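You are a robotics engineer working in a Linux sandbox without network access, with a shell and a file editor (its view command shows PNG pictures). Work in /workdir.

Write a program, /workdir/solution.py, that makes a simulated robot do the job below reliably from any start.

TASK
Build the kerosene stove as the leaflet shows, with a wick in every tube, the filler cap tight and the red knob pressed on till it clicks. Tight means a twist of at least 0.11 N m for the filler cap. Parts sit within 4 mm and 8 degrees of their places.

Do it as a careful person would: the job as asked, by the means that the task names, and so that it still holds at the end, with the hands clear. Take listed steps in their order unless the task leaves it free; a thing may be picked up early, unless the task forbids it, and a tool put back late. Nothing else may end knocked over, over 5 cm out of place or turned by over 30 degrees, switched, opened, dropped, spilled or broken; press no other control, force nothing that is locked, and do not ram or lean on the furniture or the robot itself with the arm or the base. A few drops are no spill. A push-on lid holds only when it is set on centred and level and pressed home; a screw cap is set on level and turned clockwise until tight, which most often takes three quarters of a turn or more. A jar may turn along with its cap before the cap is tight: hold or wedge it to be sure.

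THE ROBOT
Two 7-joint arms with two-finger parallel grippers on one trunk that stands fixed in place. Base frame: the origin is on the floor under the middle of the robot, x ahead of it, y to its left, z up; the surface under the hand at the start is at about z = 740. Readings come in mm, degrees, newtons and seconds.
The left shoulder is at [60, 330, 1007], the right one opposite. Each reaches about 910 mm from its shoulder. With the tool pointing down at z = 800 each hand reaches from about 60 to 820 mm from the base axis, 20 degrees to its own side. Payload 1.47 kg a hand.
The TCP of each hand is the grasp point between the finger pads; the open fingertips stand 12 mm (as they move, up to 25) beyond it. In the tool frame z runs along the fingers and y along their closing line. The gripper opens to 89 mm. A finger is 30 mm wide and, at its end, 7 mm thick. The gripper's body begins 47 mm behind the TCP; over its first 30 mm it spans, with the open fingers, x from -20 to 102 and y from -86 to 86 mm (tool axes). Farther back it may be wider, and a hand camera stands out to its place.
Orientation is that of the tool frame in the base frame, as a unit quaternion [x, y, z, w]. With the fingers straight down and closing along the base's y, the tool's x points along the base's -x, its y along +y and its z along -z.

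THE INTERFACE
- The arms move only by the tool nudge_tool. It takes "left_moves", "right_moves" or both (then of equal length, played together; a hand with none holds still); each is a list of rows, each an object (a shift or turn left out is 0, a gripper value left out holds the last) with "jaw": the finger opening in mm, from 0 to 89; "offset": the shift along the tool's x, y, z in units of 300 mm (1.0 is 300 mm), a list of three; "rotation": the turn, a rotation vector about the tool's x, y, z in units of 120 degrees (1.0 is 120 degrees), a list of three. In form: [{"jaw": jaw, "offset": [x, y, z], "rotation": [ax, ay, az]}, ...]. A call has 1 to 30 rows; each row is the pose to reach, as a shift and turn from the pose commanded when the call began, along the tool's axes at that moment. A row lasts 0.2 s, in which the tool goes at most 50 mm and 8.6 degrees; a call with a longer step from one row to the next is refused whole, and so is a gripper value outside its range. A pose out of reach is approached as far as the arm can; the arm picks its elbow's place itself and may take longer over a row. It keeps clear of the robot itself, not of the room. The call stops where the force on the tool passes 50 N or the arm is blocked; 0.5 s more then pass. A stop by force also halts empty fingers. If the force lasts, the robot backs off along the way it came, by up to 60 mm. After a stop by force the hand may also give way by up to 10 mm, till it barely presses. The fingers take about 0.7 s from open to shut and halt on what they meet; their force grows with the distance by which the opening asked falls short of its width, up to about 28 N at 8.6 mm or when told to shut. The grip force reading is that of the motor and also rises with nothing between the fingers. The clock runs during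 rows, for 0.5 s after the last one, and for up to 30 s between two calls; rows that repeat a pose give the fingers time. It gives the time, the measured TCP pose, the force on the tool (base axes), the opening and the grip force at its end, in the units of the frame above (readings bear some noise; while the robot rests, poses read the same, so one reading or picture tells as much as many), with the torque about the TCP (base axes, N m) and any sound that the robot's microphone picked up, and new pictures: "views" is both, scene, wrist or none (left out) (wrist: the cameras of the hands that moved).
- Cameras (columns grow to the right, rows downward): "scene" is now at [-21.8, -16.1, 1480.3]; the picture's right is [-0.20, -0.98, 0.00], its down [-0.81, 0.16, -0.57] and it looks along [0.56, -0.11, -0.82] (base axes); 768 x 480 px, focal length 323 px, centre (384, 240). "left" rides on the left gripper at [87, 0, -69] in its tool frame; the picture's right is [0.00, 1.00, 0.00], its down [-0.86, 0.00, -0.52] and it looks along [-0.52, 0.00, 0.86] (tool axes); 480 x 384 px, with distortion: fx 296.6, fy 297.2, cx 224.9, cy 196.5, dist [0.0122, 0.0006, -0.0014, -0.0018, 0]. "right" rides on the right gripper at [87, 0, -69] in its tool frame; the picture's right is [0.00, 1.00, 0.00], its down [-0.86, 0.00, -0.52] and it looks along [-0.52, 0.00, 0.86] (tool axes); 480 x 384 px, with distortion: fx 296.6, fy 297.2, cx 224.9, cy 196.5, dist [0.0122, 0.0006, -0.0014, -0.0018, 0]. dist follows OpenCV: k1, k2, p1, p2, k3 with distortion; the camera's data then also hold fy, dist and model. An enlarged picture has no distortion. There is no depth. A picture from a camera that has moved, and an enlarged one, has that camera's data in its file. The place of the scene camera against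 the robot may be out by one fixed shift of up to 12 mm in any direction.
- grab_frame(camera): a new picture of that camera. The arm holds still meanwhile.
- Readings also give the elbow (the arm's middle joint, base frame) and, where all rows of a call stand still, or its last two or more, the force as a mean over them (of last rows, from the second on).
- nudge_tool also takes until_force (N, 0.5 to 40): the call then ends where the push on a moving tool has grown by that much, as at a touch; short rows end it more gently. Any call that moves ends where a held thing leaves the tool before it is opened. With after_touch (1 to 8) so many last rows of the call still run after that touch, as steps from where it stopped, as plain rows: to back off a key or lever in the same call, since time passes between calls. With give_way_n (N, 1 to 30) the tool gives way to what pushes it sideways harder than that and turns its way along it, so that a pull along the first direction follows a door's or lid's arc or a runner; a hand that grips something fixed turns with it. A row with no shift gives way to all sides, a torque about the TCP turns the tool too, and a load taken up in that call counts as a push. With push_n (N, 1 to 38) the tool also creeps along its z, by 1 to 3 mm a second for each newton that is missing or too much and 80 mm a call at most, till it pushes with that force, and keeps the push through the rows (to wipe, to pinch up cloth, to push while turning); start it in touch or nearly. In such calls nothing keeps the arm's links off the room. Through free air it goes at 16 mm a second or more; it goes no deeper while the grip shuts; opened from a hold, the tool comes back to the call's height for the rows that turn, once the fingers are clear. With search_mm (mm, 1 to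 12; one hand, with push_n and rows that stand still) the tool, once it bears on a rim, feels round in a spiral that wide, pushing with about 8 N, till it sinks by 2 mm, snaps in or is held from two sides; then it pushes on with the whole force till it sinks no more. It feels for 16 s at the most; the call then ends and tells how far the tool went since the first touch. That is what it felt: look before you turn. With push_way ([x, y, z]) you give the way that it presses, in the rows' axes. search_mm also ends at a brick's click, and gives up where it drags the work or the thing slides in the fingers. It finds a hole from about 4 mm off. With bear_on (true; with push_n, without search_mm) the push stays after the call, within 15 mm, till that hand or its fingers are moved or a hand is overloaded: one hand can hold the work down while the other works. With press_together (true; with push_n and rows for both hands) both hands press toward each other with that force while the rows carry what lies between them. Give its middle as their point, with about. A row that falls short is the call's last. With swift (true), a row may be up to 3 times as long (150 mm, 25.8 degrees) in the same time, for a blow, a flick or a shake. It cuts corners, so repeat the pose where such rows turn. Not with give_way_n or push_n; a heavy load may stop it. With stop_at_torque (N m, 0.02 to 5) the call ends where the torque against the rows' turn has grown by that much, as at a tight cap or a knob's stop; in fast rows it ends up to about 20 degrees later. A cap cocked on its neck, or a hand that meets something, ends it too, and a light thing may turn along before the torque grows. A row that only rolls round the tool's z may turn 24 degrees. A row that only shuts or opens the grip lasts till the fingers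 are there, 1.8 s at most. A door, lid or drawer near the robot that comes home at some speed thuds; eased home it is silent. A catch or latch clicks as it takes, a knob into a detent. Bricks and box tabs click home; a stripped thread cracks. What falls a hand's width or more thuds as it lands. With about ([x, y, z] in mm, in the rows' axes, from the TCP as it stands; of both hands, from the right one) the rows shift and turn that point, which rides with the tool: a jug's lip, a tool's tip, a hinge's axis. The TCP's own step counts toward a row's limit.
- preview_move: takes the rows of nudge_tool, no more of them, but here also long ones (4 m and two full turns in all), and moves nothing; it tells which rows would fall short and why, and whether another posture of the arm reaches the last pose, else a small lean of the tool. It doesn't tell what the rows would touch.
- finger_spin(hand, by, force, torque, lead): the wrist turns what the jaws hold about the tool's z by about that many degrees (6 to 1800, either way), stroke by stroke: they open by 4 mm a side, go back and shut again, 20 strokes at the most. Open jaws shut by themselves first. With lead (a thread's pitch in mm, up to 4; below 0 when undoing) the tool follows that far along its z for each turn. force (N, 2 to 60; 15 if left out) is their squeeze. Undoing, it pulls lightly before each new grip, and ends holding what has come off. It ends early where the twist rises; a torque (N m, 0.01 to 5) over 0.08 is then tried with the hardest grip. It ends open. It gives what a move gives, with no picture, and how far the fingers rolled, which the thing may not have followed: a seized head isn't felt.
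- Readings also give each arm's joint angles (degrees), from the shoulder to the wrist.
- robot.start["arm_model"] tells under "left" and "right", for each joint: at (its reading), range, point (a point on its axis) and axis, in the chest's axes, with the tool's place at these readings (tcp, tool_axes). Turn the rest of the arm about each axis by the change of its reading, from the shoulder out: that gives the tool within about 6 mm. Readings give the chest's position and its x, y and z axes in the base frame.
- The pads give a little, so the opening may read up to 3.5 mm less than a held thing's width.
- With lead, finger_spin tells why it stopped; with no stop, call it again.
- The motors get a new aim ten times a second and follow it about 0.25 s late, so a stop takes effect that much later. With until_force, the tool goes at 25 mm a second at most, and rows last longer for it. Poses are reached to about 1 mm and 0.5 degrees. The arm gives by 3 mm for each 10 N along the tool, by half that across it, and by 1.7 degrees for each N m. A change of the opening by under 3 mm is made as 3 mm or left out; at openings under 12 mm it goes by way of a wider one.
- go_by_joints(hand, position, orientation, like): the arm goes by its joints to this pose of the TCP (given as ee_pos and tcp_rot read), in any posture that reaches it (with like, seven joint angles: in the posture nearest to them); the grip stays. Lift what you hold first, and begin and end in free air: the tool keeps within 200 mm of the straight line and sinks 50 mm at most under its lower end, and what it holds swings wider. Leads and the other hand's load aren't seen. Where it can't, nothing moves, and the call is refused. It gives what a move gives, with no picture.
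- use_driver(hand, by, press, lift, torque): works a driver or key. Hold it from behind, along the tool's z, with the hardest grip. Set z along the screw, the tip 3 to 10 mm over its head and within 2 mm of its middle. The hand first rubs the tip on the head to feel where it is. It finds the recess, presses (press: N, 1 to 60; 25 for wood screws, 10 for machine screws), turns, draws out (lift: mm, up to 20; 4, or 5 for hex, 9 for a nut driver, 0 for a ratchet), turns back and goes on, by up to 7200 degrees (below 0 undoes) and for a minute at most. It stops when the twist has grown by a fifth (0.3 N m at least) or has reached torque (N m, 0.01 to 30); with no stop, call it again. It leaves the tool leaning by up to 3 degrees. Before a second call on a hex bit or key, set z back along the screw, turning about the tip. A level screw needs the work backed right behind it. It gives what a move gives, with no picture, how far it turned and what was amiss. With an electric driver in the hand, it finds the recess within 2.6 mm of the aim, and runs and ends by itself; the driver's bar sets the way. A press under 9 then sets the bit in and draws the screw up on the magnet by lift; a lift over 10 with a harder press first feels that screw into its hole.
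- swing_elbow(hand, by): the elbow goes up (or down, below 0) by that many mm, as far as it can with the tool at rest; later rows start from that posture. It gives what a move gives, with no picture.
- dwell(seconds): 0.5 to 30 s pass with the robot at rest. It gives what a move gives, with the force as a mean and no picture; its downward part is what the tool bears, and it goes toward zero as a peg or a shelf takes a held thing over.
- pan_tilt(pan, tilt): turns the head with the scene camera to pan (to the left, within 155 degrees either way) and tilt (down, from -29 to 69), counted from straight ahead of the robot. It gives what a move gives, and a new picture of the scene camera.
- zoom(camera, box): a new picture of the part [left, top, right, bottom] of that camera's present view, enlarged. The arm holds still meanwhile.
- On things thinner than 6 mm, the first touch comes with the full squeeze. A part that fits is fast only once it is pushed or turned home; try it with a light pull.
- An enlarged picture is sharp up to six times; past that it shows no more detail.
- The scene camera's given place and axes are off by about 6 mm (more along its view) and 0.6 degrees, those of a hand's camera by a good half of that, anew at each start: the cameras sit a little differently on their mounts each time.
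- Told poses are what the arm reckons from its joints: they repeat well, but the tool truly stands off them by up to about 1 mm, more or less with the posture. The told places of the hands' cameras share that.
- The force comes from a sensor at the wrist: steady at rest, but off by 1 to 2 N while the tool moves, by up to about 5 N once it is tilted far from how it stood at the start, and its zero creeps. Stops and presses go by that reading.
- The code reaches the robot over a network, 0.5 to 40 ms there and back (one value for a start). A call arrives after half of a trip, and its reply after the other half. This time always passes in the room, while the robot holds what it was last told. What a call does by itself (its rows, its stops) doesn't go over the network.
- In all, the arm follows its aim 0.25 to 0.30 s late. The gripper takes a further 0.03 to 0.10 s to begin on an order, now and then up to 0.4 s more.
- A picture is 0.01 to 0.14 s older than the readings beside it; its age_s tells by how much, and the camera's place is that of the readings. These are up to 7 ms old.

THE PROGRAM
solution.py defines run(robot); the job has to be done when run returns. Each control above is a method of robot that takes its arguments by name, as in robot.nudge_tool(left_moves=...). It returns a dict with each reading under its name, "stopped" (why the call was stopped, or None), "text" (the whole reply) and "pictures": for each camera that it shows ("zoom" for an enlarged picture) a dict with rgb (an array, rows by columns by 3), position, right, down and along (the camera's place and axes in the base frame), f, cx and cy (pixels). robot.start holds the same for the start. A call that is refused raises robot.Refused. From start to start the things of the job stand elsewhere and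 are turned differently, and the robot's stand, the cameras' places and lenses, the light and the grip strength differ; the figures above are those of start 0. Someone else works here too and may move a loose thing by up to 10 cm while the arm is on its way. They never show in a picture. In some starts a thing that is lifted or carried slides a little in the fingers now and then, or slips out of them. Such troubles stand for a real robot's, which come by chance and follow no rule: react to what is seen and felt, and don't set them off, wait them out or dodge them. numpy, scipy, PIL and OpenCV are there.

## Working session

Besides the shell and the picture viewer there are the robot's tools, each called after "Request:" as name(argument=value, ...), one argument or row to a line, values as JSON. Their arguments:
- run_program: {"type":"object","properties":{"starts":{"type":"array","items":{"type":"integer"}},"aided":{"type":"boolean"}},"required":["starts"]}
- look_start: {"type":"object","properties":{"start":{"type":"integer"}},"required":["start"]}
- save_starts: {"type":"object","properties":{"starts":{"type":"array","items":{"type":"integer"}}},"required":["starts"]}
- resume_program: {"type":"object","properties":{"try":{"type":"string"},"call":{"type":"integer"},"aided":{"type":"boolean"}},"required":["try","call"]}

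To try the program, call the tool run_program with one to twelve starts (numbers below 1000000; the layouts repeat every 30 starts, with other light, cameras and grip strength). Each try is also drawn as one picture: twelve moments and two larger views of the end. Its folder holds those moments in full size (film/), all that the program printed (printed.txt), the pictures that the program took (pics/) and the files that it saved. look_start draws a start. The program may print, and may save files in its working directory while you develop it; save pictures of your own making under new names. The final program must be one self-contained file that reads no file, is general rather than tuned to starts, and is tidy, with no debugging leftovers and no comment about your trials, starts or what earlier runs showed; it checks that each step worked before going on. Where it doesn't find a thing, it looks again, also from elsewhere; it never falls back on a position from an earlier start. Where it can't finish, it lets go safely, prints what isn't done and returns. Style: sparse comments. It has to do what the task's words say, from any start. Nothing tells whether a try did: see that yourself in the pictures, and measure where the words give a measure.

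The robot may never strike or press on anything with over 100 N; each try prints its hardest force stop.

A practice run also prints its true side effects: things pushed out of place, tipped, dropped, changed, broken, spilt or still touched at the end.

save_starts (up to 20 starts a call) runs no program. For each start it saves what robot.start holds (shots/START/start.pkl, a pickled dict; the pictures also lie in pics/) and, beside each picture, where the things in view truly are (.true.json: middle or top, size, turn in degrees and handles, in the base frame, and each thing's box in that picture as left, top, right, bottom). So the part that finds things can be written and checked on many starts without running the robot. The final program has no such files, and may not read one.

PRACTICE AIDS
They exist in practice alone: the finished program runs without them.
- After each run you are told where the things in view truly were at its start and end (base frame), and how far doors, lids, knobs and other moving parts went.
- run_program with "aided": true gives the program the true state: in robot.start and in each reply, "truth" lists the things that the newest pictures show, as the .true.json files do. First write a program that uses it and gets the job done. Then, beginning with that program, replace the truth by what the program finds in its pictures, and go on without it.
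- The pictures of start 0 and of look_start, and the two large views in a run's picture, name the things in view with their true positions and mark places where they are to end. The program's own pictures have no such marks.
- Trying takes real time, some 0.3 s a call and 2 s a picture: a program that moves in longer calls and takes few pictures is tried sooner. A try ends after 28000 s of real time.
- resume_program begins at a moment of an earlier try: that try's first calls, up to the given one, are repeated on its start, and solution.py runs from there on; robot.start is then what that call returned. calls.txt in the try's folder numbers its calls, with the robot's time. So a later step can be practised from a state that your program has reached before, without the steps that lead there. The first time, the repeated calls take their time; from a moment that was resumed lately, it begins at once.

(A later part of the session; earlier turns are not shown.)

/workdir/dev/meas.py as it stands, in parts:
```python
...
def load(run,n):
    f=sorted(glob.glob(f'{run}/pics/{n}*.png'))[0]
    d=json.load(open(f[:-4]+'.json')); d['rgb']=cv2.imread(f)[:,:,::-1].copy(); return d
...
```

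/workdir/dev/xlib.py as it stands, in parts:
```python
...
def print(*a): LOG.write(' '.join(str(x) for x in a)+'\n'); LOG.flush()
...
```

```bash
cd /workdir; cat dev/m_tank.py dev/m_parts2.py dev/mont.py; cat runs/009_start1/log.txt | cut -c1-200 | head -30; ls runs/009_start1
```

```text
import sys,pickle; sys.path.insert(0,'dev')
from meas import *
run='runs/007_start1'
vs=[V(load(run,n)) for n in '003 010 016 023 029 004 005 006 007 011 012 013 014 017 018 019 020 024 025 026 027 030 031 032 033'.split()]
def pol(r,a): return r*np.cos(np.radians(a)),r*np.sin(np.radians(a))
def model(d,O,full=True):
    cur=[];sol=[]
    for k in range(10):
        x,y=pol(d['Rt'],36*k); cur+=[circ(x,y,101,d['to'],24),circ(x,y,101-d['tc'],d['ti'],16),sides(O,x,y,d['to'],d['z2']+2,99,5)]; sol.append((x,y,d['to'],d['ti']+1.2,d['z2'],101))
    cur+=[circ(0,0,d['z3'],d['r3'],60),circ(0,0,d['z1'],d['r1'],90),circ(0,0,d['z0'],d['r0'],120)]
    sol+=[(0,0,d['r3'],0,0,d['z3']),(0,0,d['r2'],0,0,d['z2']),(0,0,d['r1'],0,0,d['z1']),(0,0,d['r0'],0,0,d['z0'])]
    if d['full']:
        cur+=[circ(0,0,d['z2'],d['r2'],90)]
        for a in (60,180,300):
            x,y=pol(d['Rs'],a); cur+=[circ(x,y,d['sz'],d['so'],32),circ(x,y,d['sz'],d['si'],32),sides(O,x,y,d['so'],d['z0']+8,d['sz']-2,6)]; sol.append((x,y,d['so'],d['si'],0,d['sz']))
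        x,y=pol(d['Rn'],d['an']); cur+=[circ(x,y,d['nz'],d['no'],32),circ(x,y,d['nz'],d['ni'],32),circ(x,y,d['nz0'],d['nr0'],32)]; sol+=[(x,y,d['no'],d['ni'],0,d['nz']),(x,y,d['nr0'],0,0,d['nz0'])]
        x,y=pol(d['Rp'],0); cur+=[circ(x,y,d['pz'],d['pr'],32),circ(x,y,d['qz'],d['qr'],16),sides(O,x,y,d['qs'],d['pz']+1,d['qz']-4,6)]; sol+=[(x,y,d['pr'],0,0,d['pz']),(x,y,d['qs'],0,0,d['qz']-2)]
    return cur,sol
d=dict(x=476,y=61.5,z=740,yaw=-171,Rt=44,to=7.7,ti=5.5,tc=1.5,z3=79,r3=26.5,z2=71,r2=53,z1=63,r1=68.5,z0=51,r0=111,Rs=93,sz=83,so=11,si=9,Rn=93,an=120,nz=72,no=10.5,ni=7.5,nz0=62,nr0=13,Rp=93,pz=64,pr=8,qz=77,qr=2,qs=3.5,full=0)
E=['e%d'%i for i in range(6)]; pr={e:(0,1 if i<3 else .2) for i,e in enumerate(E)}
d=fit(vs[:5],0,d,model,['x','y','yaw']+E,widths=(16,12,8,5,3,2),prior=pr)
d=fit(vs[:5],0,d,model,['x','y','yaw','Rt','to','ti','tc','z3','r3','z1','r1']+E,widths=(3,3,2,2),prior=pr)
d['full']=1
for v in vs: v.shift=np.zeros(2)
d=fit(vs,0,d,model,[k for k in d if k not in('z','full')],widths=(12,8,6,4,3),draw=[2,13,11],prior=pr)
pickle.dump(d,open('dev/tank.pkl','wb'))
import sys,pickle; sys.path.insert(0,'dev')
from meas import *
run='runs/006_start1'
EL=dict(zip(['e%d'%i for i in range(6)],[1.07,-0.73,-1.46,0.08,0.32,-0.44])); ER=dict(zip(['e%d'%i for i in range(6)],[3.3,2.04,-0.49,0.07,-0.01,-0.22]))
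def pol(r,a): return r*np.cos(np.radians(a)),r*np.sin(np.radians(a))
def tri(E,obs):
    A=0;b=0
    for n,uv in obs:
        v=V(load(run,n)).fix(np.array(list(E.values()))); r=v.plane(uv,0)-v.c; r/=np.linalg.norm(r); M=np.eye(3)-np.outer(r,r); A=A+M; b=b+M@v.c
    return np.linalg.solve(A,b).round(1)
def L(ns): return [V(load(run,n)) for n in ns.split()]
out=[]
def keep(): out.append(cv2.resize(cv2.imread('view/fit.png'),None,fx=.8,fy=.8,interpolation=cv2.INTER_AREA))

k=tri(EL,[('066',(359,143)),('071',(289,298)),('075',(124,256))]); c=tri(EL,[('066',(106,139)),('071',(300,67)),('075',(352,246))]); print(k,c)
def m(d,O): return [circ(0,0,d['H'],d['r'],40),circ(0,0,0,d['r'],40),sides(O,0,0,d['r'],2,d['H']-2,8)],[(0,0,d['r'],0,0,d['H'])]
for P,r in ((k,12.5),(c,14.5)):
    d=dict(x=P[0],y=P[1],z=740,yaw=0,H=P[2]-740,r=r,**EL)
    fit(L('066 071 075 072 073 076 077'),0,d,m,'x y H r'.split(),widths=(8,6,4,3,2),draw=[2]); keep()
def m(d,O):
    cur=[circ(0,0,d['t'],d['ro'],120),circ(0,0,d['cz'],d['co'],90),circ(0,0,d['cz'],d['ci'],90),circ(0,0,d['b'],d['ci'],90)]+[circ(*pol(d['R'],a),d['t'],d['h'],16) for a in (0,120,240)]
    for a in (60,180,300):
        u=np.array([*pol(1,a),0]); n=np.array([-u[1],u[0],0]); r=np.linspace(d['f0']+2,d['f1']-2,10)
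        for s in (1,-1): cur.append((r[:,None]*u+s*d['ft']*n+[0,0,d['fz']],np.tile(u,(10,1))))
        for e in ('f0','f1'): cur.append((d[e]*u+np.array([-1,0,1])[:,None]*n+[0,0,d['fz']],np.tile(n,(3,1))))
    return cur,[(0,0,d['ro'],d['ci'],0,d['t']),(0,0,d['co'],d['ci'],0,d['cz'])]
d=dict(x=526,y=452.5,z=749,yaw=-90,t=3,ro=108,cz=12,co=67,ci=63,R=94,h=5,b=0,f0=66,f1=104,ft=2.5,fz=26,**EL)
vs=L('055 057 060 062')
d=fit(vs,0,d,m,'x y yaw'.split(),widths=(8,6,4),draw=[2])
fit(vs,0,d,m,'x y yaw t ro cz co ci R h b f0 f1 ft fz'.split(),widths=(5,4,3,2,2),draw=[1,2]); keep()
cv2.imwrite('view/fit.png',np.vstack([np.hstack(out[:2]),out[2][:,:out[0].shape[1]*2]]))
import pickle, numpy as np, cv2, json
for g in range(5):
    ims=[]
    for s in range(g*6,g*6+6):
        d=pickle.load(open(f'shots/{s}/start.pkl','rb'))
        im=d['pictures']['scene']['rgb'][40:420,20:748].copy()
        cv2.putText(im,str(s),(5,25),0,1,(255,0,0),2)
        ims.append(im)
    M=np.vstack([np.hstack(ims[i:i+2]) for i in (0,2,4)])
    cv2.imwrite(f'view/m{g}.png',M[:,:,::-1])
for s in range(30):
    T={}
    for c in ('scene','left','right'):
        for t in json.load(open(f'shots/{s}/pics/000_{c}.true.json'))['things']:
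            T[(t['name'],tuple(t['centre']))]=t
    print('---',s, 'wicks',sum(1 for k in T if k[0]=='wick'))
    w=[t for k,t in T.items() if k[0]=='wick']
    if w: print('   wick', np.min([t['centre'] for t in w],0), np.max([t['centre'] for t in w],0), w[0]['size'], w[0]['yaw'])
    for k,t in T.items():
        if k[0]!='wick': print('  ',t['name'],t['centre'],t['size'],t['yaw'],t['tilt'],t['foot_top_z'], {a:b for a,b in t.items() if a not in('name','centre','size','yaw','tilt','foot_top_z','box')} or '')
dwell t 151.0 l [444.5, 30.8, 940.1] F [-0.4, 0.5, 0.2] T [-0.07, -0.07, 0.0] w 16.7 0.0 
KNOB
sm err [ 0.6 -0.3  0.3] [-0.2  0.   0.2] t 154.0 l [383.8, 46.7, 940.3] F [0.1, 0.3, 0.2] T [-0.06, 0.02, -0.01] w 0.0 22.3 
sm err [-0.5  0.2 -0.6] [ 0.2  0.2 -0. ] t 156.0 l [382.7, 47.2, 855.4] F [-0.1, 0.4, 0.3] T [-0.07, -0.02, -0.01] w 0.0 22.5 
sm err [-0.4  0.1 -0.4] [-0.1 -0.1  0. ] t 157.4 l [382.8, 47.1, 855.6] F [0.1, 0.5, 0.5] T [-0.09, 0.02, -0.01] w 0.0 22.2 
push 10 t 159.5 l [383.1, 47.1, 852.1] F [-3.3, 3.6, 9.6] T [0.04, 0.08, 0.0] w 0.0 22.0 
push 16 t 161.7 l [383.2, 47.0, 852.0] F [-5.6, 5.9, 16.1] T [0.08, 0.15, 0.0] w 0.0 22.8 
push 22 t 163.9 l [383.4, 46.9, 852.0] F [-7.1, 7.3, 20.5] T [0.16, 0.19, -0.01] w 0.0 21.6 
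push 28 t 166.1 l [383.8, 46.3, 852.2] F [-10.2, 10.6, 29.3] T [0.21, 0.26, 0.0] w 0.0 21.7 
push 34 t 168.2 l [383.9, 46.1, 852.1] F [-9.9, 10.0, 33.9] T [0.25, 0.3, 0.01] w 0.0 22.5 
push 38 t 170.4 l [384.1, 45.9, 852.1] F [-12.2, 11.8, 38.7] T [0.3, 0.28, 0.0] w 0.0 21.9 
sm err [ -0.8   1.1 -17.9] [-0.   0.2  0. ] t 172.4 l [382.4, 48.1, 922.1] F [0.1, 0.3, 0.1] T [-0.06, 0.02, -0.01] w 0.0 22.4 
CAP
sm err [-0.4 -0.1  0.1] [-0.2  0.1 -0.3] t 175.9 l [534.8, -11.5, 940.1] F [-0.1, 0.3, 0.1] T [-0.06, -0.02, 0.0] w 43.5 0.2 
sm err [0.3 0.3 0.3] [0. 0. 0.] t 178.1 l [535.5, -11.1, 832.3] F [0.1, 0.4, 0.3] T [-0.08, 0.01, 0.0] w 43.5 0.0 
sm err [-0.1 -0.  -0.8] [0. 0. 0.] t 179.5 l [535.1, -11.4, 831.2] F [0.2, 0.4, 0.2] T [-0.07, 0.02, 0.0] w 43.5 0.0 
go t 181.1 l [534.8, -11.4, 831.8] F [-0.3, 0.6, 0.2] T [-0.11, -0.04, -0.03] w 30.3 28.7 
turn t 182.6 l [535.2, -11.0, 831.5] F [-1.8, 1.5, 3.9] T [-0.08, 0.0, 0.01] w 30.3 27.9 
turn t 184.2 l [535.5, -10.8, 831.0] F [-1.4, 1.7, 4.0] T [-0.08, 0.05, 0.01] w 30.3 27.9 
turn t 185.8 l [535.9, -10.9, 830.7] F [0.0, 0.6, 4.6] T [0.0, 0.1, 0.01] w 29.9 27.3 
turn t 187.3 l [536.4, -11.6, 830.5] F [1.2, 0.1, 3.2] T [0.05, 0.03, 0.01] w 29.9 27.9 
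turn t 188.9 l [536.3, -12.1, 830.2] F [1.7, -0.6, 2.9] T [-0.06, -0.01, 0.01] w 29.9 28.1 
go t 190.3 l [535.4, -11.0, 828.1] F [0.0, 0.2, 0.3] T [-0.04, 0.0, -0.01] w 42.5 0.1 
sm err [-0.4 -0.4 -0.2] [ 0.2 -0.1 -0. ] t 197.0 l [534.8, -11.8, 831.8] F [0.0, 0.2, 0.1] T [-0.04, -0.01, 0.0] w 42.5 0.0 
sm err [-0.4 -0.3 -0.3] [ 0.2 -0.2  0.1] t 198.4 l [534.8, -11.7, 831.7] F [0.0, 0.6, 0.1] T [-0.11, -0.01, 0.0] w 42.5 0.1 
go t 200.0 l [534.8, -11.7, 831.8] F [0.1, 0.8, 0.3] T [-0.08, -0.04, 0.02] w 30.9 27.7 
turn t 201.6 l [535.1, -11.4, 831.5] F [-1.3, 1.5, 3.2] T [-0.01, -0.02, 0.01] w 30.9 28.1 
turn t 203.1 l [535.7, -11.1, 831.6] F [-0.8, 1.0, 3.5] T [-0.02, 0.02, 0.02] w 30.9 28.1 
turn t 204.7 l [536.0, -11.2, 831.2] F [0.6, 0.9, 4.6] T [0.0, 0.02, 0.02] w 30.9 27.9 
turn t 206.3 l [536.1, -11.7, 830.8] F [0.6, 1.4, 5.0] T [0.0, -0.06, 0.02] w 30.9 27.6 
calls.txt
film
film.png
log.txt
pics
printed.txt
solution.py
```

View /workdir/start0/pics/000_scene.png

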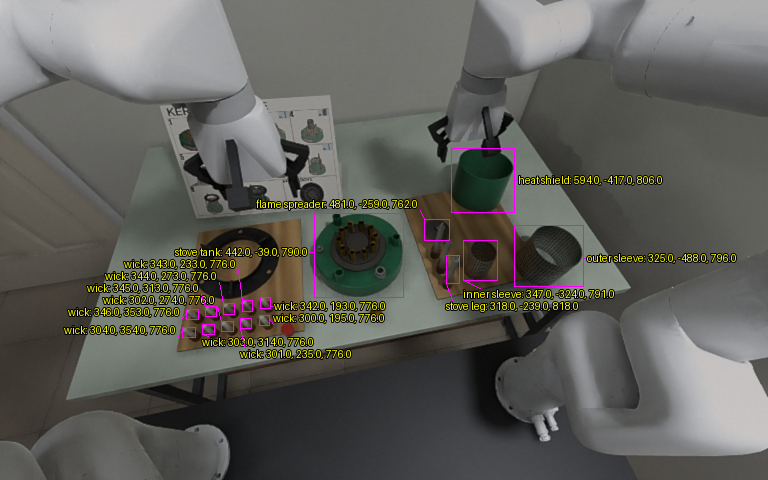

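View /workdir/view/m1.png

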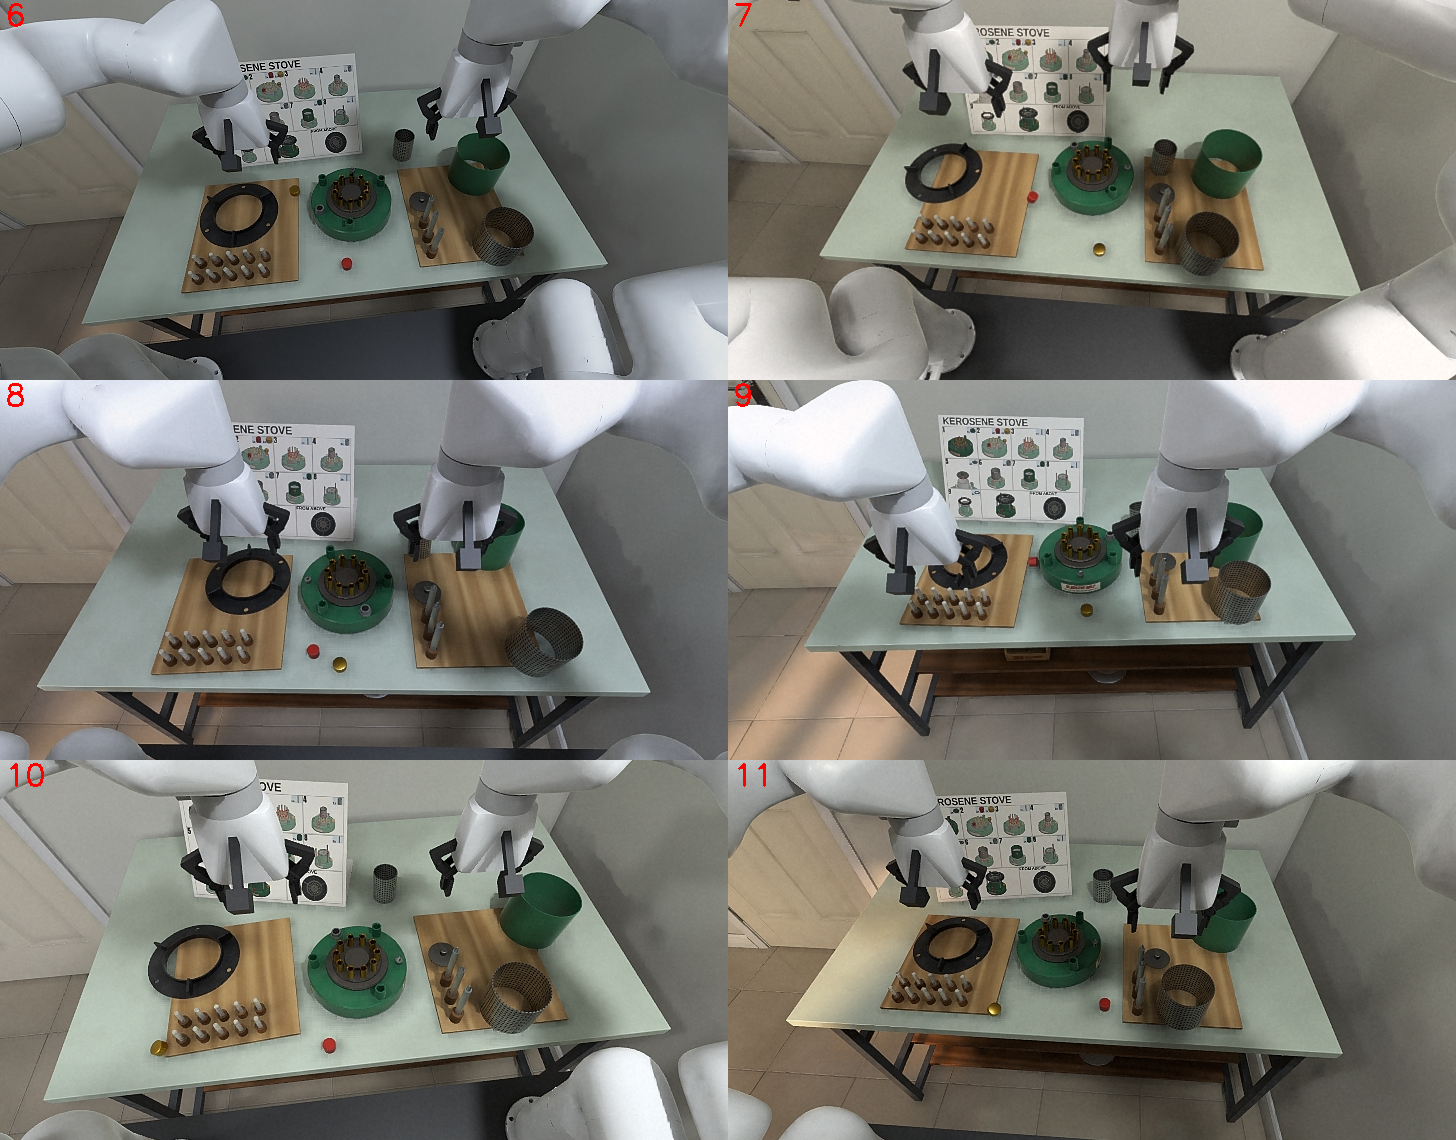

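```bash
cd /workdir; python3 -c "
import pickle,numpy as np
for s in range(30):
    d=pickle.load(open(f'shots/{s}/start.pkl','rb'))
    p=d['pictures']['scene']
    print(s,d['left_ee_pos'],d['right_ee_pos'],d['chest position'],d['head pan, tilt'],np.round(p['position']),round(p['f']), d['left_tcp_rot'])
print(d['arm_model']); print(d.keys()); print({k:v for k,v in d['pictures']['left'].items() if k!='rgb'}); print(d['text'])
"
```

```text
0 [378.1, 101.6, 1096.0] [494.9, -290.5, 1014.2] [0.0, 0.0, 1006.9] [-11.3, 55.5] [ -22.  -16. 1480.] 323 [0.0, 1.0, 0.0, 0.0]
1 [365.1, 284.6, 1112.2] [386.9, -58.9, 1051.0] [0.0, 0.0, 1007.1] [0.5, 55.0] [-2.000e+01  1.000e+00  1.481e+03] 372 [0.001, 1.0, 0.0, 0.0]
2 [395.8, 239.4, 1086.9] [380.8, -90.4, 1066.2] [-0.0, 0.1, 1007.1] [0.4, 52.8] [ -17.    0. 1484.] 310 [0.0, 1.0, 0.001, 0.001]
3 [411.9, 211.0, 1057.7] [417.0, -201.9, 1078.6] [-0.1, 0.0, 1007.1] [-4.8, 55.7] [ -21.   -7. 1480.] 349 [-0.001, 1.0, -0.001, -0.001]
4 [414.2, 206.9, 1040.8] [368.9, -131.2, 1111.2] [-0.1, -0.1, 1006.9] [-7.9, 53.1] [ -18.  -12. 1484.] 399 [0.0, 1.0, 0.0, -0.001]
5 [360.4, 153.9, 1112.0] [401.6, -230.1, 1069.8] [0.1, 0.1, 1006.8] [-7.1, 51.1] [ -15.  -11. 1487.] 341 [-0.001, 1.0, 0.0, 0.0]
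6 [432.4, 165.2, 1020.7] [396.6, -237.5, 1090.3] [0.0, 0.1, 1006.9] [-6.3, 54.4] [ -19.   -9. 1482.] 302 [-0.001, 1.0, 0.0, 0.0]
7 [388.8, 252.0, 1096.8] [461.4, -31.8, 1104.8] [-0.0, -0.2, 1006.9] [4.3, 57.2] [ -23.    6. 1478.] 318 [-0.001, 1.0, 0.001, 0.0]
8 [411.6, 211.8, 1036.3] [374.4, -117.7, 1065.9] [-0.1, 0.0, 1007.1] [0.3, 52.3] [ -16.    0. 1485.] 360 [-0.002, 1.0, -0.001, 0.001]
9 [402.8, 228.3, 1054.4] [370.6, -127.0, 1101.8] [0.0, -0.0, 1006.9] [-1.1, 48.2] [ -11.   -2. 1491.] 375 [0.0, 1.0, 0.001, 0.0]
10 [375.9, 110.1, 1092.1] [401.7, -228.8, 1050.7] [0.1, -0.1, 1006.9] [-6.2, 55.6] [ -21.   -9. 1480.] 366 [-0.001, 1.0, 0.0, 0.0]
11 [483.0, 297.6, 1049.6] [381.8, -86.3, 1112.9] [-0.2, -0.2, 1006.9] [3.7, 50.6] [ -14.    6. 1488.] 352 [-0.001, 1.0, 0.0, 0.001]
12 [427.6, 177.4, 1027.6] [373.4, -116.9, 1097.1] [0.0, -0.0, 1007.0] [0.2, 51.5] [ -15.    0. 1486.] 313 [0.0, 1.0, 0.0, 0.001]
13 [410.1, 214.6, 1038.1] [377.2, -105.1, 1084.5] [-0.1, 0.1, 1006.9] [-2.2, 53.1] [ -17.   -3. 1484.] 304 [0.0, 1.0, 0.001, 0.0]
14 [386.0, 255.4, 1081.4] [384.6, -74.3, 1077.0] [-0.1, 0.1, 1007.0] [6.2, 60.3] [ -27.    8. 1474.] 299 [0.0, 1.0, 0.0, 0.0]
15 [420.1, 419.2, 1037.8] [534.8, -38.0, 1039.3] [-0.1, 0.0, 1007.0] [3.2, 58.9] [ -25.    4. 1476.] 391 [0.0, 1.0, 0.0, 0.001]
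16 [485.0, 83.4, 1055.2] [379.0, -264.8, 1087.2] [0.2, 0.1, 1007.0] [-10.6, 51.4] [ -17.  -16. 1486.] 374 [-0.001, 1.0, 0.0, 0.0]
17 [379.6, 264.9, 1113.6] [433.1, -163.0, 1074.9] [0.1, 0.1, 1007.0] [4.4, 52.0] [ -16.    7. 1485.] 303 [-0.001, 1.0, 0.0, -0.001]
18 [519.7, 399.1, 1042.5] [460.0, -53.2, 1021.6] [0.0, 0.1, 1007.0] [1.9, 60.8] [ -28.    2. 1473.] 319 [0.0, 1.0, 0.0, 0.0]
19 [437.7, 151.2, 1048.6] [442.6, -135.8, 1041.9] [-0.1, -0.0, 1006.8] [-8.8, 52.4] [ -17.  -13. 1485.] 399 [-0.001, 1.0, 0.0, 0.0]
20 [404.1, 334.2, 1052.8] [388.8, -41.8, 1095.2] [-0.0, -0.2, 1007.1] [3.1, 59.1] [ -25.    4. 1475.] 345 [0.0, 1.0, 0.0, 0.0]
21 [441.9, 137.9, 1053.4] [428.9, -173.9, 1022.5] [-0.1, 0.1, 1006.9] [-5.4, 56.7] [ -22.   -8. 1479.] 337 [-0.001, 1.0, 0.0, 0.0]
22 [340.3, 193.8, 1112.3] [383.7, -79.1, 1102.9] [0.0, 0.0, 1007.0] [2.8, 52.3] [ -16.    4. 1485.] 379 [0.0, 1.0, 0.0, 0.0]
23 [358.8, 292.2, 1095.6] [462.7, 14.8, 1022.7] [0.0, -0.1, 1007.0] [6.6, 57.1] [ -23.    9. 1478.] 335 [0.0, 1.0, 0.0, 0.0]
24 [456.7, 74.0, 1016.5] [442.9, -334.4, 1021.8] [-0.1, -0.1, 1007.0] [-13.4, 54.5] [ -21.  -19. 1482.] 333 [0.0, 1.0, 0.0, 0.0]
25 [436.5, 307.2, 1048.0] [447.7, -117.9, 1039.5] [-0.2, 0.1, 1007.0] [-1.4, 56.7] [ -22.   -2. 1479.] 296 [0.0, 1.0, 0.0, 0.0]
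26 [450.8, 103.8, 1023.5] [410.2, -213.7, 1092.5] [-0.1, 0.1, 1006.9] [-10.0, 55.7] [ -22.  -14. 1480.] 356 [0.0, 1.0, 0.001, -0.001]
27 [379.8, 264.3, 1094.8] [372.0, -125.3, 1093.5] [-0.1, 0.0, 1007.2] [4.4, 55.1] [ -20.    6. 1481.] 314 [0.0, 1.0, 0.001, 0.0]
28 [413.7, 207.4, 1058.9] [365.9, -140.9, 1095.2] [0.1, -0.0, 1007.0] [-5.8, 54.8] [ -20.   -8. 1481.] 329 [0.0, 1.0, 0.0, 0.0]
29 [381.4, 89.8, 1065.8] [480.7, -314.5, 1006.8] [-0.1, 0.1, 1007.1] [-13.2, 55.1] [ -22.  -19. 1481.] 312 [-0.001, 1.0, 0.0, 0.0]
{'left': {'at': [49.77, -15.48, -11.21, 116.4, -3.04, 78.83, -140.43], 'range': [[-175.0, 175.0], [-116.0, 118.0], [-175.0, 175.0], [-3.0, 181.0], [-175.0, 175.0], [-95.0, 178.0], [-175.0, 175.0]], 'point': [[60.0, 330.0, 0.0], [60.0, 330.0, 0.0], [9.5, 389.7, 282.4], [49.4, 358.4, 296.1], [322.7, 138.1, 305.6], [322.7, 138.1, 305.6], [381.3, 89.7, 208.6]], 'axis': [[0.0, 0.0, -1.0], [0.7634, 0.6459, 0.0], [0.1723, -0.2037, -0.9637], [0.6278, 0.7767, -0.0519], [-0.7565, 0.6245, 0.194], [0.6366, 0.7712, 0.0002], [0.0, -0.0003, 1.0]], 'slides': [False, False, False, False, False, False, False], 'tcp': [381.3, 89.8, 58.8], 'tool_axes': [[-1.0, -0.0005, 0.0], [-0.0005, 1.0, 0.0003], [0.0, 0.0003, -1.0]]}, 'right': {'at': [73.95, -25.96, -61.59, 120.68, -23.66, 73.79, -158.07], 'range': [[-175.0, 175.0], [-116.0, 118.0], [-175.0, 175.0], [-3.0, 181.0], [-175.0, 175.0], [-95.0, 178.0], [-175.0, 175.0]], 'point': [[60.0, -330.0, 0.0], [60.0, -330.0, 0.0], [24.5, -453.3, 263.4], [75.1, -444.4, 274.4], [410.1, -342.9, 246.7], [410.1, -342.9, 246.7], [480.6, -314.5, 149.7]], 'axis': [[0.0, 0.0, 1.0], [-0.961, 0.2765, 0.0], [-0.121, -0.4207, 0.8991], [-0.2385, 0.8916, 0.385], [0.8905, 0.359, -0.2797], [-0.3739, 0.9275, -0.0002], [-0.0005, -0.0004, -1.0]], 'slides': [False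, False, False, False, False, False, False], 'tcp': [480.5, -314.6, -0.1], 'tool_axes': [[-1.0, -0.0005, 0.0005], [-0.0005, 1.0, -0.0004], [-0.0005, -0.0004, -1.0]]}}
dict_keys(['stopped', 'text', 'time', 'left_ee_pos', 'left_tcp_rot', 'left_ft_force', 'left_ft_torque', 'left_width', 'left_gripper_force', 'left_joint angles', 'left_elbow', 'right_ee_pos', 'right_tcp_rot', 'right_ft_force', 'right_ft_torque', 'right_width', 'right_gripper_force', 'right_joint angles', 'right_elbow', 'chest position', 'chest axes', 'head pan, tilt', 'pictures', 'arm_model'])
{'position': array([ 293.4,   89.2, 1134.8]), 'right': array([-3.0e-04,  1.0e+00,  1.4e-03]), 'down': array([ 8.559e-01, -4.000e-04,  5.171e-01]), 'along': array([ 0.5171,  0.0013, -0.8559]), 'f': 296.6, 'cx': 224.9, 'cy': 196.5, 'fy': 297.2, 'dist': array([ 0.0122,  0.0006, -0.0014, -0.0018,  0.    ]), 'model': 'radial', 'age_s': 0.021}
time: 0.0
left_ee_pos: [381.4, 89.8, 1065.8]
left_tcp_rot: [-0.001, 1.0, 0.0, 0.0]
left_ft_force: [0.0, 0.0, 0.0]
left_ft_torque: [0.0, 0.0, 0.0]
left_width: 89.0
left_gripper_force: 0.0
left_joint angles: [49.8, -15.5, -11.2, 116.4, -3.0, 78.8, -140.4]
left_elbow: [49.1, 357.8, 1303.1]
right_ee_pos: [480.7, -314.5, 1006.8]
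right_tcp_rot: [0.0, 1.0, 0.0, 0.0]
right_ft_force: [0.0, 0.0, 0.0]
right_ft_torque: [0.0, 0.0, 0.0]
right_width: 89.0
right_gripper_force: 0.0
right_joint angles: [73.9, -26.0, -61.6, 120.7, -23.7, 73.8, -158.1]
right_elbow: [75.0, -443.8, 1281.0]
chest position: [-0.1, 0.1, 1007.1]
chest axes: [[1.0, 0.0004, 0.0], [-0.0004, 1.0, 0.0], [0.0, 0.0, 1.0]]
head pan, tilt: [-13.2, 55.1]
```

```bash
cd /workdir; python3 -c "
import json,numpy as np
for s in range(30):
    T={}
    for c in ('scene','left','right'):
        for t in json.load(open(f'shots/{s}/pics/000_{c}.true.json'))['things']:
            T[(t['name'],tuple(t['centre']))]=t
    def D(n,S): 
        d=[np.hypot(k[1][0]-S[0],k[1][1]-S[1]) for k in T if k[0]==n]
        return (int(min(d)),int(max(d))) if len(d)>1 else int(d[0]) if d else None
    L,R=(60,330),(60,-330)
    print(s,'tank',[k[1][:2] for k in T if k[0]=='stove tank'][0],D('stove tank',L),D('stove tank',R),'wick',D('wick',L),'leg',D('stove leg',R),'in',D('inner sleeve',R),'out',D('outer sleeve',R),'sh',D('heat shield',R),'spr',D('flame spreader',R))
"; cat runs/009_start1/pics/$(ls runs/009_start1/pics | grep json | head -1)
```

```text
0 tank (442.0, -39.0) 531 480 wick (243, 313) leg 273 in 287 out 308 sh 541 spr 426
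1 tank (476.0, 62.0) 494 571 wick (235, 303) leg 312 in 739 out 238 sh 433 spr 445
2 tank (528.0, 72.0) 534 616 wick (285, 350) leg 376 in 610 out 355 sh 567 spr 501
3 tank (485.0, 11.0) 531 544 wick (240, 294) leg 275 in 560 out 331 sh 500 spr 403
4 tank (549.0, -61.0) 626 558 wick (335, 400) leg 354 in 410 out 394 sh 589 spr 510
5 tank (520.0, -51.0) 597 537 wick (327, 397) leg 354 in 778 out 364 sh 604 spr 510
6 tank (473.0, -38.0) 553 505 wick (235, 308) leg 260 in 619 out 255 sh 492 spr 412
7 tank (499.0, 51.0) 520 581 wick (221, 292) leg 312 in 534 out 262 sh 477 spr 445
8 tank (516.0, 54.0) 533 596 wick (273, 327) leg 350 in 638 out 300 sh 608 spr 494
9 tank (723.0, 12.0) 735 746 wick (486, 539) leg 512 in 812 out 504 sh 698 spr 662
10 tank (436.0, -30.0) 520 481 wick (252, 335) leg 260 in 660 out 248 sh 497 spr 412
11 tank (618.0, 128.0) 593 721 wick (385, 461) leg 463 in 888 out 429 sh 666 spr 585
12 tank (615.0, 10.0) 640 650 wick (406, 460) leg 407 in 694 out 371 sh 707 spr 560
13 tank (520.0, 13.0) 558 573 wick (285, 337) leg 326 in 322 out 293 sh 561 spr 474
14 tank (419.0, 50.0) 455 522 wick (177, 239) leg 275 in 610 out 191 sh 464 spr 400
15 tank (402.0, 70.0) 429 526 wick (185, 259) leg (275, 344) in 533 out 253 sh 447 spr 400
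16 tank (615.0, -90.0) 696 604 wick (370, 470) leg 393 in 651 out 415 sh 670 spr 554
17 tank (570.0, 58.0) 578 640 wick (322, 373) leg 398 in 707 out 361 sh 628 spr 551
18 tank (458.0, 74.0) 473 567 wick (179, 258) leg 275 in 503 out 201 sh 369 spr 386
19 tank (531.0, 7.0) 571 579 wick (335, 386) leg 371 in 733 out 398 sh 577 spr 522
20 tank (410.0, 67.0) 437 529 wick (178, 271) leg (275, 344) in 613 out 200 sh 439 spr 400
21 tank (468.0, -29.0) 543 507 wick (247, 313) leg 257 in 503 out 240 sh 480 spr 413
22 tank (526.0, 48.0) 544 600 wick (358, 418) leg 394 in 739 out 377 sh 594 spr 537
23 tank (505.0, 125.0) 489 636 wick (235, 327) leg 338 in 697 out 234 sh 494 spr 460
24 tank (486.0, -95.0) 601 486 wick (307, 381) leg 294 in 672 out 354 sh 624 spr 454
25 tank (484.0, 18.0) 526 548 wick (235, 289) leg 283 in 563 out 251 sh 494 spr 426
26 tank (427.0, -27.0) 511 475 wick (254, 324) leg 260 in 524 out 278 sh 509 spr 408
27 tank (535.0, 65.0) 543 617 wick (285, 350) leg 341 in 711 out 294 sh 556 spr 477
28 tank (519.0, -40.0) 589 542 wick (297, 373) leg 284 in 393 out 304 sh 459 spr 442
29 tank (515.0, -40.0) 586 539 wick (285, 353) leg 306 in 669 out 305 sh 595 spr 461
{"position": [-19.7, 0.7, 1481.0], "right": [0.0089, -1.0, 0.0], "down": [-0.819, -0.0073, -0.5737], "along": [0.5737, 0.0051, -0.8191], "f": 2772.6, "cx": 581.6, "cy": 374.2, "age_s": 0.021}
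```

```bash
mkdir -p /workdir/src; cd /workdir/src
cat > 00_head.py <<'EOF'
"""Assembles the kerosene stove in the leaflet's order. Units: mm, degrees, N, N m."""
import itertools

import cv2
import numpy as np
from scipy.optimize import least_squares
from scipy.spatial.transform import Rotation
import pickle, time  #DEV
LOG = open('log.txt', 'w') if __name__ != 'offline' else None  #DEV
np.set_printoptions(precision=2, suppress=True, linewidth=200)  #DEV
def log(*a): print(*a, file=LOG, flush=True)  #DEV

TABLE = 740.0
BOARD = TABLE + 9.0


class Trouble(Exception):
    """A step did not work."""


# ---------------------------------------------------------------- poses (4 x 4)

def shift(x=0.0, y=0.0, z=0.0):
    pose = np.eye(4)
    pose[:3, 3] = x, y, z
    return pose


def turn(x=0.0, y=0.0, z=0.0):
    pose = np.eye(4)
    pose[:3, :3] = cv2.Rodrigues(np.radians([x, y, z], dtype=float))[0]
    return pose


def turn_of(pose):
    return Rotation.from_matrix(pose[:3, :3]).as_rotvec(degrees=True)


def inverse(pose):
    return np.linalg.inv(pose)


def carry(pose, points):
    return np.asarray(points) @ pose[:3, :3].T + pose[:3, 3]


def norm(vectors):
    return np.linalg.norm(vectors, axis=-1)


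def polar(radius, angle):
    return radius * np.cos(np.radians(angle)), radius * np.sin(np.radians(angle))


def wrap(angle):
    return (angle + 180) % 360 - 180


def lean(pose):
    """Angle between the pose's z axis and the vertical."""
    return np.degrees(np.arccos(np.clip(pose[2, 2], -1, 1)))


def heading(pose):
    return np.degrees(np.arctan2(-pose[0, 1], pose[1, 1]))


def tool_down(yaw, tilt=0.0):
    """Tool orientation; a tilt above 0 swings the fingers toward the camera's side."""
    return turn(z=yaw) @ turn(y=180 + tilt)

EOF
cat > 40_arm.py <<'EOF'

# ---------------------------------------------------------------- arms

class Arm:
    WRIST_BACK, WRIST_ASIDE, UPPER, FORE = 247.0, 76.0, 297.7, 351.2

    def __init__(self, robot, name):
        self.robot, self.name = robot, name
        self.side = 1 if name == 'left' else -1
        self.shoulder = np.array([60.0, 330.0 * self.side, 1007.0])
        self.reply = robot.start
        self.aim = self.pose
        self.load = None
        self.hold = None

    def read(self, key):
        return np.array(self.reply[f'{self.name}_{key}'], float)

    @property
    def pose(self):
        pose = shift(*self.read('ee_pos'))
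        pose[:3, :3] = Rotation.from_quat(self.read('tcp_rot')).as_matrix()
        return pose

    @property
    def width(self):
        return float(self.read('width'))

    def bearing(self, point):
        return np.degrees(np.arctan2(point[1] - self.shoulder[1], point[0] - self.shoulder[0]))

    def winding(self, pose):
        """Roll of the wrist, 0 to 360; the last joint's stops lie at both ends."""
        return (heading(pose) - self.bearing(pose[:3, 3])) % 360

    def wrist(self, pose):
        flange = carry(pose, [0, 0, -self.WRIST_BACK]) - self.shoulder
        aside = flange - pose[:3, 2] * (flange @ pose[:3, 2])
        return flange - self.WRIST_ASIDE * aside / norm(aside)

    def slack(self, pose):
        """How far inside the arm's reach a pose lies."""
        span = norm(self.wrist(pose))
        return min(self.UPPER + self.FORE - 12 - span, span - 165, 3 * (160 - abs(self.winding(pose) - 180)))

    def between(self, a, b, fractions):
        """Poses on the straight way from a to b that keep off the wrist's stops."""
        lean_a, lean_b = (turn(z=-heading(p)) @ shift(*-p[:3, 3]) @ p for p in (a, b))
        swing = turn_of(inverse(lean_a) @ lean_b)
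        wind_a, wind_b = self.winding(a), self.winding(b)
        poses = []
        for s in fractions:
            point = a[:3, 3] + s * (b[:3, 3] - a[:3, 3])
            yaw = self.bearing(point) + wind_a + s * (wind_b - wind_a)
            poses.append(shift(*point) @ turn(z=yaw) @ lean_a @ turn(*s * swing))
        return poses

    def glide(self, a, b, speed=46.0, ramp=2):
        """Rows of an eased move."""
        probe = self.between(a, b, np.linspace(0, 1, 9))
        angle = 8 * max(norm(turn_of(inverse(p) @ q)) for p, q in zip(probe, probe[1:]))
        count = int(np.ceil(max(norm(b[:3, 3] - a[:3, 3]) / speed, angle / 8.0))) + ramp
        middle = np.arange(count) + 0.5
        steps = np.minimum(1, np.minimum(middle, count - middle) / ramp)
        return self.between(a, b, np.cumsum(steps) / steps.sum())

    def rows(self, poses, jaw=None):
        steps = [inverse(self.aim) @ pose for pose in poses]
        grip = {} if jaw is None else {'jaw': float(jaw)}
        return [{'offset': (s[:3, 3] / 300).tolist(), 'rotation': (turn_of(s) / 120).tolist(), **grip} for s in steps]

    def play(self, poses, jaw=None, **options):
        """Runs through the poses; gives the reason for a stop, or None."""
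        while poses:
            count = 1
            while count < min(30, len(poses)) and norm(turn_of(inverse(self.aim) @ poses[count])) < 170:
                count += 1
            part, poses = poses[:count], poses[count:]
            self.reply = self.robot.nudge_tool(**{f'{self.name}_moves': self.rows(part, jaw)}, **options)
            self.aim = part[-1]
            self.say(f'play{count}')  #DEV
            if self.reply['stopped']:
                self.aim = self.pose
                return self.reply['stopped']
        return None

    def settle(self, jaw=None):
        """Corrects the commanded pose where a stop has left it unknown."""
        goal = self.aim
        for _ in range(3):
            miss = inverse(goal) @ self.pose
            if norm(miss[:3, 3]) < 1.2 and norm(turn_of(miss)) < 0.8:
                return
            log('   settle', miss[:3, 3], turn_of(miss))  #DEV
            self.aim = self.pose
            if self.play(self.glide(self.aim, goal) + [goal], jaw):
                break
        if norm(self.pose[:3, 3] - goal[:3, 3]) > 3:
            self.aim = self.pose
            raise Trouble(f'the {self.name} hand did not reach its place')

    def move(self, *goals, jaw=None, speed=46.0, rest=1):
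        poses = []
        for a, b in zip((self.aim,) + goals, goals):
            poses += self.glide(a, b, speed)
        stop = self.play(poses + [goals[-1]] * rest, jaw)
        if stop:
            raise Trouble(stop)
        self.settle()

    def grip(self, jaw):
        self.play([self.aim] * 3, jaw)
        return self.width

    def can_follow(self, poses):
        text = self.robot.preview_move(**{f'{self.name}_moves': self.rows(poses)})['text']
        log('   preview', text[:300])  #DEV
        return 'every row is in reach' in text

    def raise_elbow(self):
        wrist = self.wrist(self.aim)
        span = norm(wrist)
        along = (span ** 2 + self.UPPER ** 2 - self.FORE ** 2) / (2 * span)
        across = np.sqrt(max(self.UPPER ** 2 - along ** 2, 0))
        top = self.shoulder[2] + (along * wrist[2] + across * norm(wrist[:2])) / span
        sag = top - self.read('elbow')[2]
        if sag > 30:
            try:
                self.reply = self.robot.swing_elbow(hand=self.name, by=float(sag))
            except self.robot.Refused:
                pass
            self.say(f'elbow {sag:.0f}')  #DEV

    def say(self, tag):  #DEV
        L, h = self.reply, self.name  #DEV
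        extra = [l for l in L['text'].split('\n') if not l.startswith(('time', 'left_', 'right_', 'chest', 'head', 'left joints', 'right joints'))]  #DEV
        log('   ', tag, 't', L['time'], h[0], L[h + '_ee_pos'], 'y%.0f l%.0f' % (heading(self.pose), 180 - lean(self.pose)), 'F', L[h + '_ft_force'], 'Tz', L[h + '_ft_torque'][2], 'w', L[h + '_width'], 'q', [int(q) for q in L[h + '_joint angles']], extra or '')  #DEV
EOF
cat > ../dev/build.py <<'EOF'
import sys,glob,re
# usage: build.py [final] | build.py files...
a=sys.argv[1:]
final=a[:1]==['final']
files=sorted(glob.glob('/workdir/src/[0-9]*.py')) if not a or final else a
t=''.join(open(f).read() for f in files)
if final:
    t='\n'.join(l for l in t.split('\n') if not l.rstrip().endswith('#DEV'))
    t=re.sub(r'\n{4,}','\n\n\n',t).rstrip()+'\n'
open('/workdir/solution.py','w').write(t)
compile(t,'solution.py','exec'); print(len(t.split('\n')),'lines')
EOF
cat > ../dev/collect.py <<'EOF'

MOUNT = shift(87, 0, -69) @ turn(y=-31.1) @ turn(z=90)
def look_pose(P, dist, yaw, tilt, off):
    R = tool_down(yaw, tilt)
    ray = (R @ turn(y=-off))[:3, 2]
    return shift(*(np.array(P) - dist * ray - carry(R, MOUNT[:3, 3]))) @ R
def run(robot):
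    arms = [Arm(robot, n) for n in ('left', 'right')]
    truth = {}; pics = []
    def keep(r, tag, arm=None):
        for t in r.get('truth', []): truth[t['name'], tuple(t['centre'])] = t
        if 'zoom' in r['pictures']:
            p = dict(r['pictures']['zoom']); p['tag'] = tag; p['cam'] = arm.name if arm else 'scene'
            p['hands'] = [(a.pose, a.width) for a in arms]; pics.append(p)
    keep(robot.start, '')
    T = [np.array(k[1]) for k in truth if k[0] == 'stove tank'][0]
    for a in arms:
        a.park = shift(330, 370 * a.side, 1150) @ tool_down(-90 * a.side)
        try:
            a.reply = robot.go_by_joints(hand=a.name, position=a.park[:3, 3].tolist(), orientation=Rotation.from_matrix(a.park[:3, :3]).as_quat().tolist(), like=[-8, -30, 0, 115, 0, 95, 85])
        except robot.Refused as e: log('refused', e)
        a.aim = a.pose; a.say('park')
    for box in ([0, 0, 768, 480], [84, 80, 384, 268], [384, 80, 684, 268], [84, 232, 384, 420], [384, 232, 684, 420]):
        keep(robot.zoom(camera='scene', box=box), 'scene')
    for a in arms:
        def shot(tag, P=None, rad=0):
            box = [0, 0, 480, 384]
            if P is not None:
                q = carry(inverse(a.pose @ MOUNT), P); u, v = 225 + 297 * q[0] / q[2], 196 + 297 * q[1] / q[2]; r = 297 * rad / q[2]
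                box = [int(max(0, u - 1.25 * r)), int(max(0, v - r)), int(min(480, u + 1.25 * r)), int(min(384, v + r))]
            keep(robot.zoom(camera=a.name, box=box), tag, a)
        shot('park')
        def visit(P, dist, want, tag, zmin):
            best = []
            for w in range(25, 340, 10):
                for tilt in (-10, 0, 10, 20, 30, 40):
                    for off in (10, 18, 26, 34):
                        p = look_pose(P, dist, a.bearing(P) + w * a.side, tilt, off)
                        if a.slack(p) > 10 and p[2, 3] > zmin: best.append((abs(w - want) + abs(tilt) * .7 + abs(off - 26) * .5, w, tilt, off, p))
            if not best: log('none', tag); return
            b = min(best, key=lambda b: b[0]); log(tag, b[:4])
            try: a.move(b[4]); a.raise_elbow()
            except Trouble as e: log('TROUBLE', e)
            shot(tag)
            if tag == 'tank': shot('tankz', P, 125)
        B = [T[0], T[1] + 300 * a.side, 760]
        visit(B, 450, 290, 'board', 1040)
        for w in (300, 180, 60): visit([T[0], T[1], 810], 370, w, 'tank', 1040)
        visit(B, 450, 80, 'board', 1040)
        visit(B, 450, 180, 'board', 1040)
        try: a.move(a.park); a.raise_elbow()
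        except Trouble as e: log('TROUBLE', e)
    for p in pics: p['rgb'] = cv2.imencode('.png', p['rgb'])[1]
    pickle.dump({'pics': pics, 'truth': list(truth.values())}, open('survey.pkl', 'wb'))
EOF
cd ..; python3 dev/build.py src/00_head.py src/40_arm.py dev/collect.py; python3 -c "
exec(open('solution.py').read().replace(\"open('log.txt', 'w')\",'None')); print(MOUNT)"
```

```text
263 lines
[[  0.    -0.86  -0.52  87.  ]
 [  1.     0.     0.     0.  ]
 [  0.    -0.52   0.86 -69.  ]
 [  0.     0.     0.     1.  ]]
```

Request:
run_program(
  starts=[14,9],
  aided=true,
)

```text
start 14: the program ran to its end; ended at 68 s after 46 calls; force stops 0; side effects: none; picture: runs/010_start14/film.png
truly, at the start (base frame, mm): stove tank middle [419.0, 50.0, 790.0], turned -94.0 degrees; wick middle [231.0, 436.0, 776.0], turned -87.0 degrees; wick middle [234.0, 396.0, 776.0], turned -87.0 degrees; wick middle [236.0, 356.0, 776.0], turned -87.0 degrees; wick middle [238.0, 317.0, 776.0], turned -87.0 degrees; wick middle [240.0, 277.0, 776.0], turned -87.0 degrees; wick middle [273.0, 439.0, 776.0], turned -87.0 degrees; wick middle [275.0, 399.0, 776.0], turned -87.0 degrees; wick middle [278.0, 359.0, 776.0], turned -87.0 degrees; wick middle [280.0, 319.0, 776.0], turned -87.0 degrees; wick middle [282.0, 279.0, 776.0], turned -87.0 degrees; inner sleeve middle [636.0, -127.0, 782.0], turned -42.0 degrees; outer sleeve middle [251.0, -318.0, 799.0], turned 163.0 degrees; heat shield middle [523.0, -287.0, 806.0], turned 177.0 degrees; flame spreader middle [413.0, -140.0, 762.0], turned -90.0 degrees; stove leg middle [250.0, -130.0, 818.0], turned -90.0 degrees
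truly, at the end (base frame, mm): stove tank middle [419.0, 50.0, 790.0], turned -94.0 degrees; wick middle [231.0, 436.0, 776.0], turned -87.0 degrees; wick middle [234.0, 396.0, 776.0], turned -87.0 degrees; wick middle [236.0, 356.0, 776.0], turned -87.0 degrees; wick middle [238.0, 317.0, 776.0], turned -87.0 degrees; wick middle [240.0, 277.0, 776.0], turned -87.0 degrees; wick middle [273.0, 439.0, 776.0], turned -87.0 degrees; wick middle [275.0, 399.0, 776.0], turned -87.0 degrees; wick middle [278.0, 359.0, 776.0], turned -87.0 degrees; wick middle [280.0, 319.0, 776.0], turned -87.0 degrees; wick middle [282.0, 279.0, 776.0], turned -87.0 degrees; inner sleeve middle [636.0, -127.0, 782.0], turned -42.0 degrees; outer sleeve middle [251.0, -318.0, 799.0], turned 163.0 degrees; heat shield middle [523.0, -287.0, 806.0], turned 177.0 degrees; flame spreader middle [413.0, -140.0, 762.0], turned -90.0 degrees; stove leg middle [250.0, -130.0, 818.0], turned -90.0 degrees

start 9: the program ran to its end; ended at 85 s after 67 calls; force stops 0; side effects: none; picture: runs/010_start9/film.png
truly, at the start (base frame, mm): stove tank middle [723.0, 12.0, 790.0], turned -90.0 degrees; wick middle [552.0, 411.0, 776.0], turned -93.0 degrees; wick middle [550.0, 371.0, 776.0], turned -93.0 degrees; wick middle [547.0, 331.0, 776.0], turned -93.0 degrees; wick middle [545.0, 291.0, 776.0], turned -93.0 degrees; wick middle [542.0, 251.0, 776.0], turned -93.0 degrees; wick middle [594.0, 408.0, 776.0], turned -93.0 degrees; wick middle [592.0, 369.0, 776.0], turned -93.0 degrees; wick middle [589.0, 329.0, 776.0], turned -93.0 degrees; wick middle [587.0, 289.0, 776.0], turned -93.0 degrees; wick middle [584.0, 249.0, 776.0], turned -93.0 degrees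; inner sleeve middle [855.0, -164.0, 788.0], turned -53.0 degrees; outer sleeve middle [563.0, -367.0, 799.0], turned -161.0 degrees; heat shield middle [756.0, -390.0, 806.0], turned 25.0 degrees; flame spreader middle [712.0, -214.0, 762.0], turned 147.0 degrees; stove leg middle [550.0, -180.0, 818.0], turned -90.0 degrees
truly, at the end (base frame, mm): stove tank middle [723.0, 12.0, 790.0], turned -90.0 degrees; wick middle [552.0, 411.0, 776.0], turned -93.0 degrees; wick middle [550.0, 371.0, 776.0], turned -93.0 degrees; wick middle [547.0, 331.0, 776.0], turned -93.0 degrees; wick middle [545.0, 291.0, 776.0], turned -93.0 degrees; wick middle [542.0, 251.0, 776.0], turned -93.0 degrees; wick middle [594.0, 408.0, 776.0], turned -93.0 degrees; wick middle [592.0, 369.0, 776.0], turned -93.0 degrees; wick middle [589.0, 329.0, 776.0], turned -93.0 degrees; wick middle [587.0, 289.0, 776.0], turned -93.0 degrees; wick middle [584.0, 249.0, 776.0], turned -93.0 degrees; inner sleeve middle [855.0, -164.0, 788.0], turned -53.0 degrees; outer sleeve middle [563.0, -367.0, 799.0], turned -161.0 degrees; heat shield middle [756.0, -390.0, 806.0], turned 25.0 degrees; flame spreader middle [712.0, -214.0, 762.0], turned 147.0 degrees; stove leg middle [550.0, -180.0, 818.0], turned -90.0 degrees
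```

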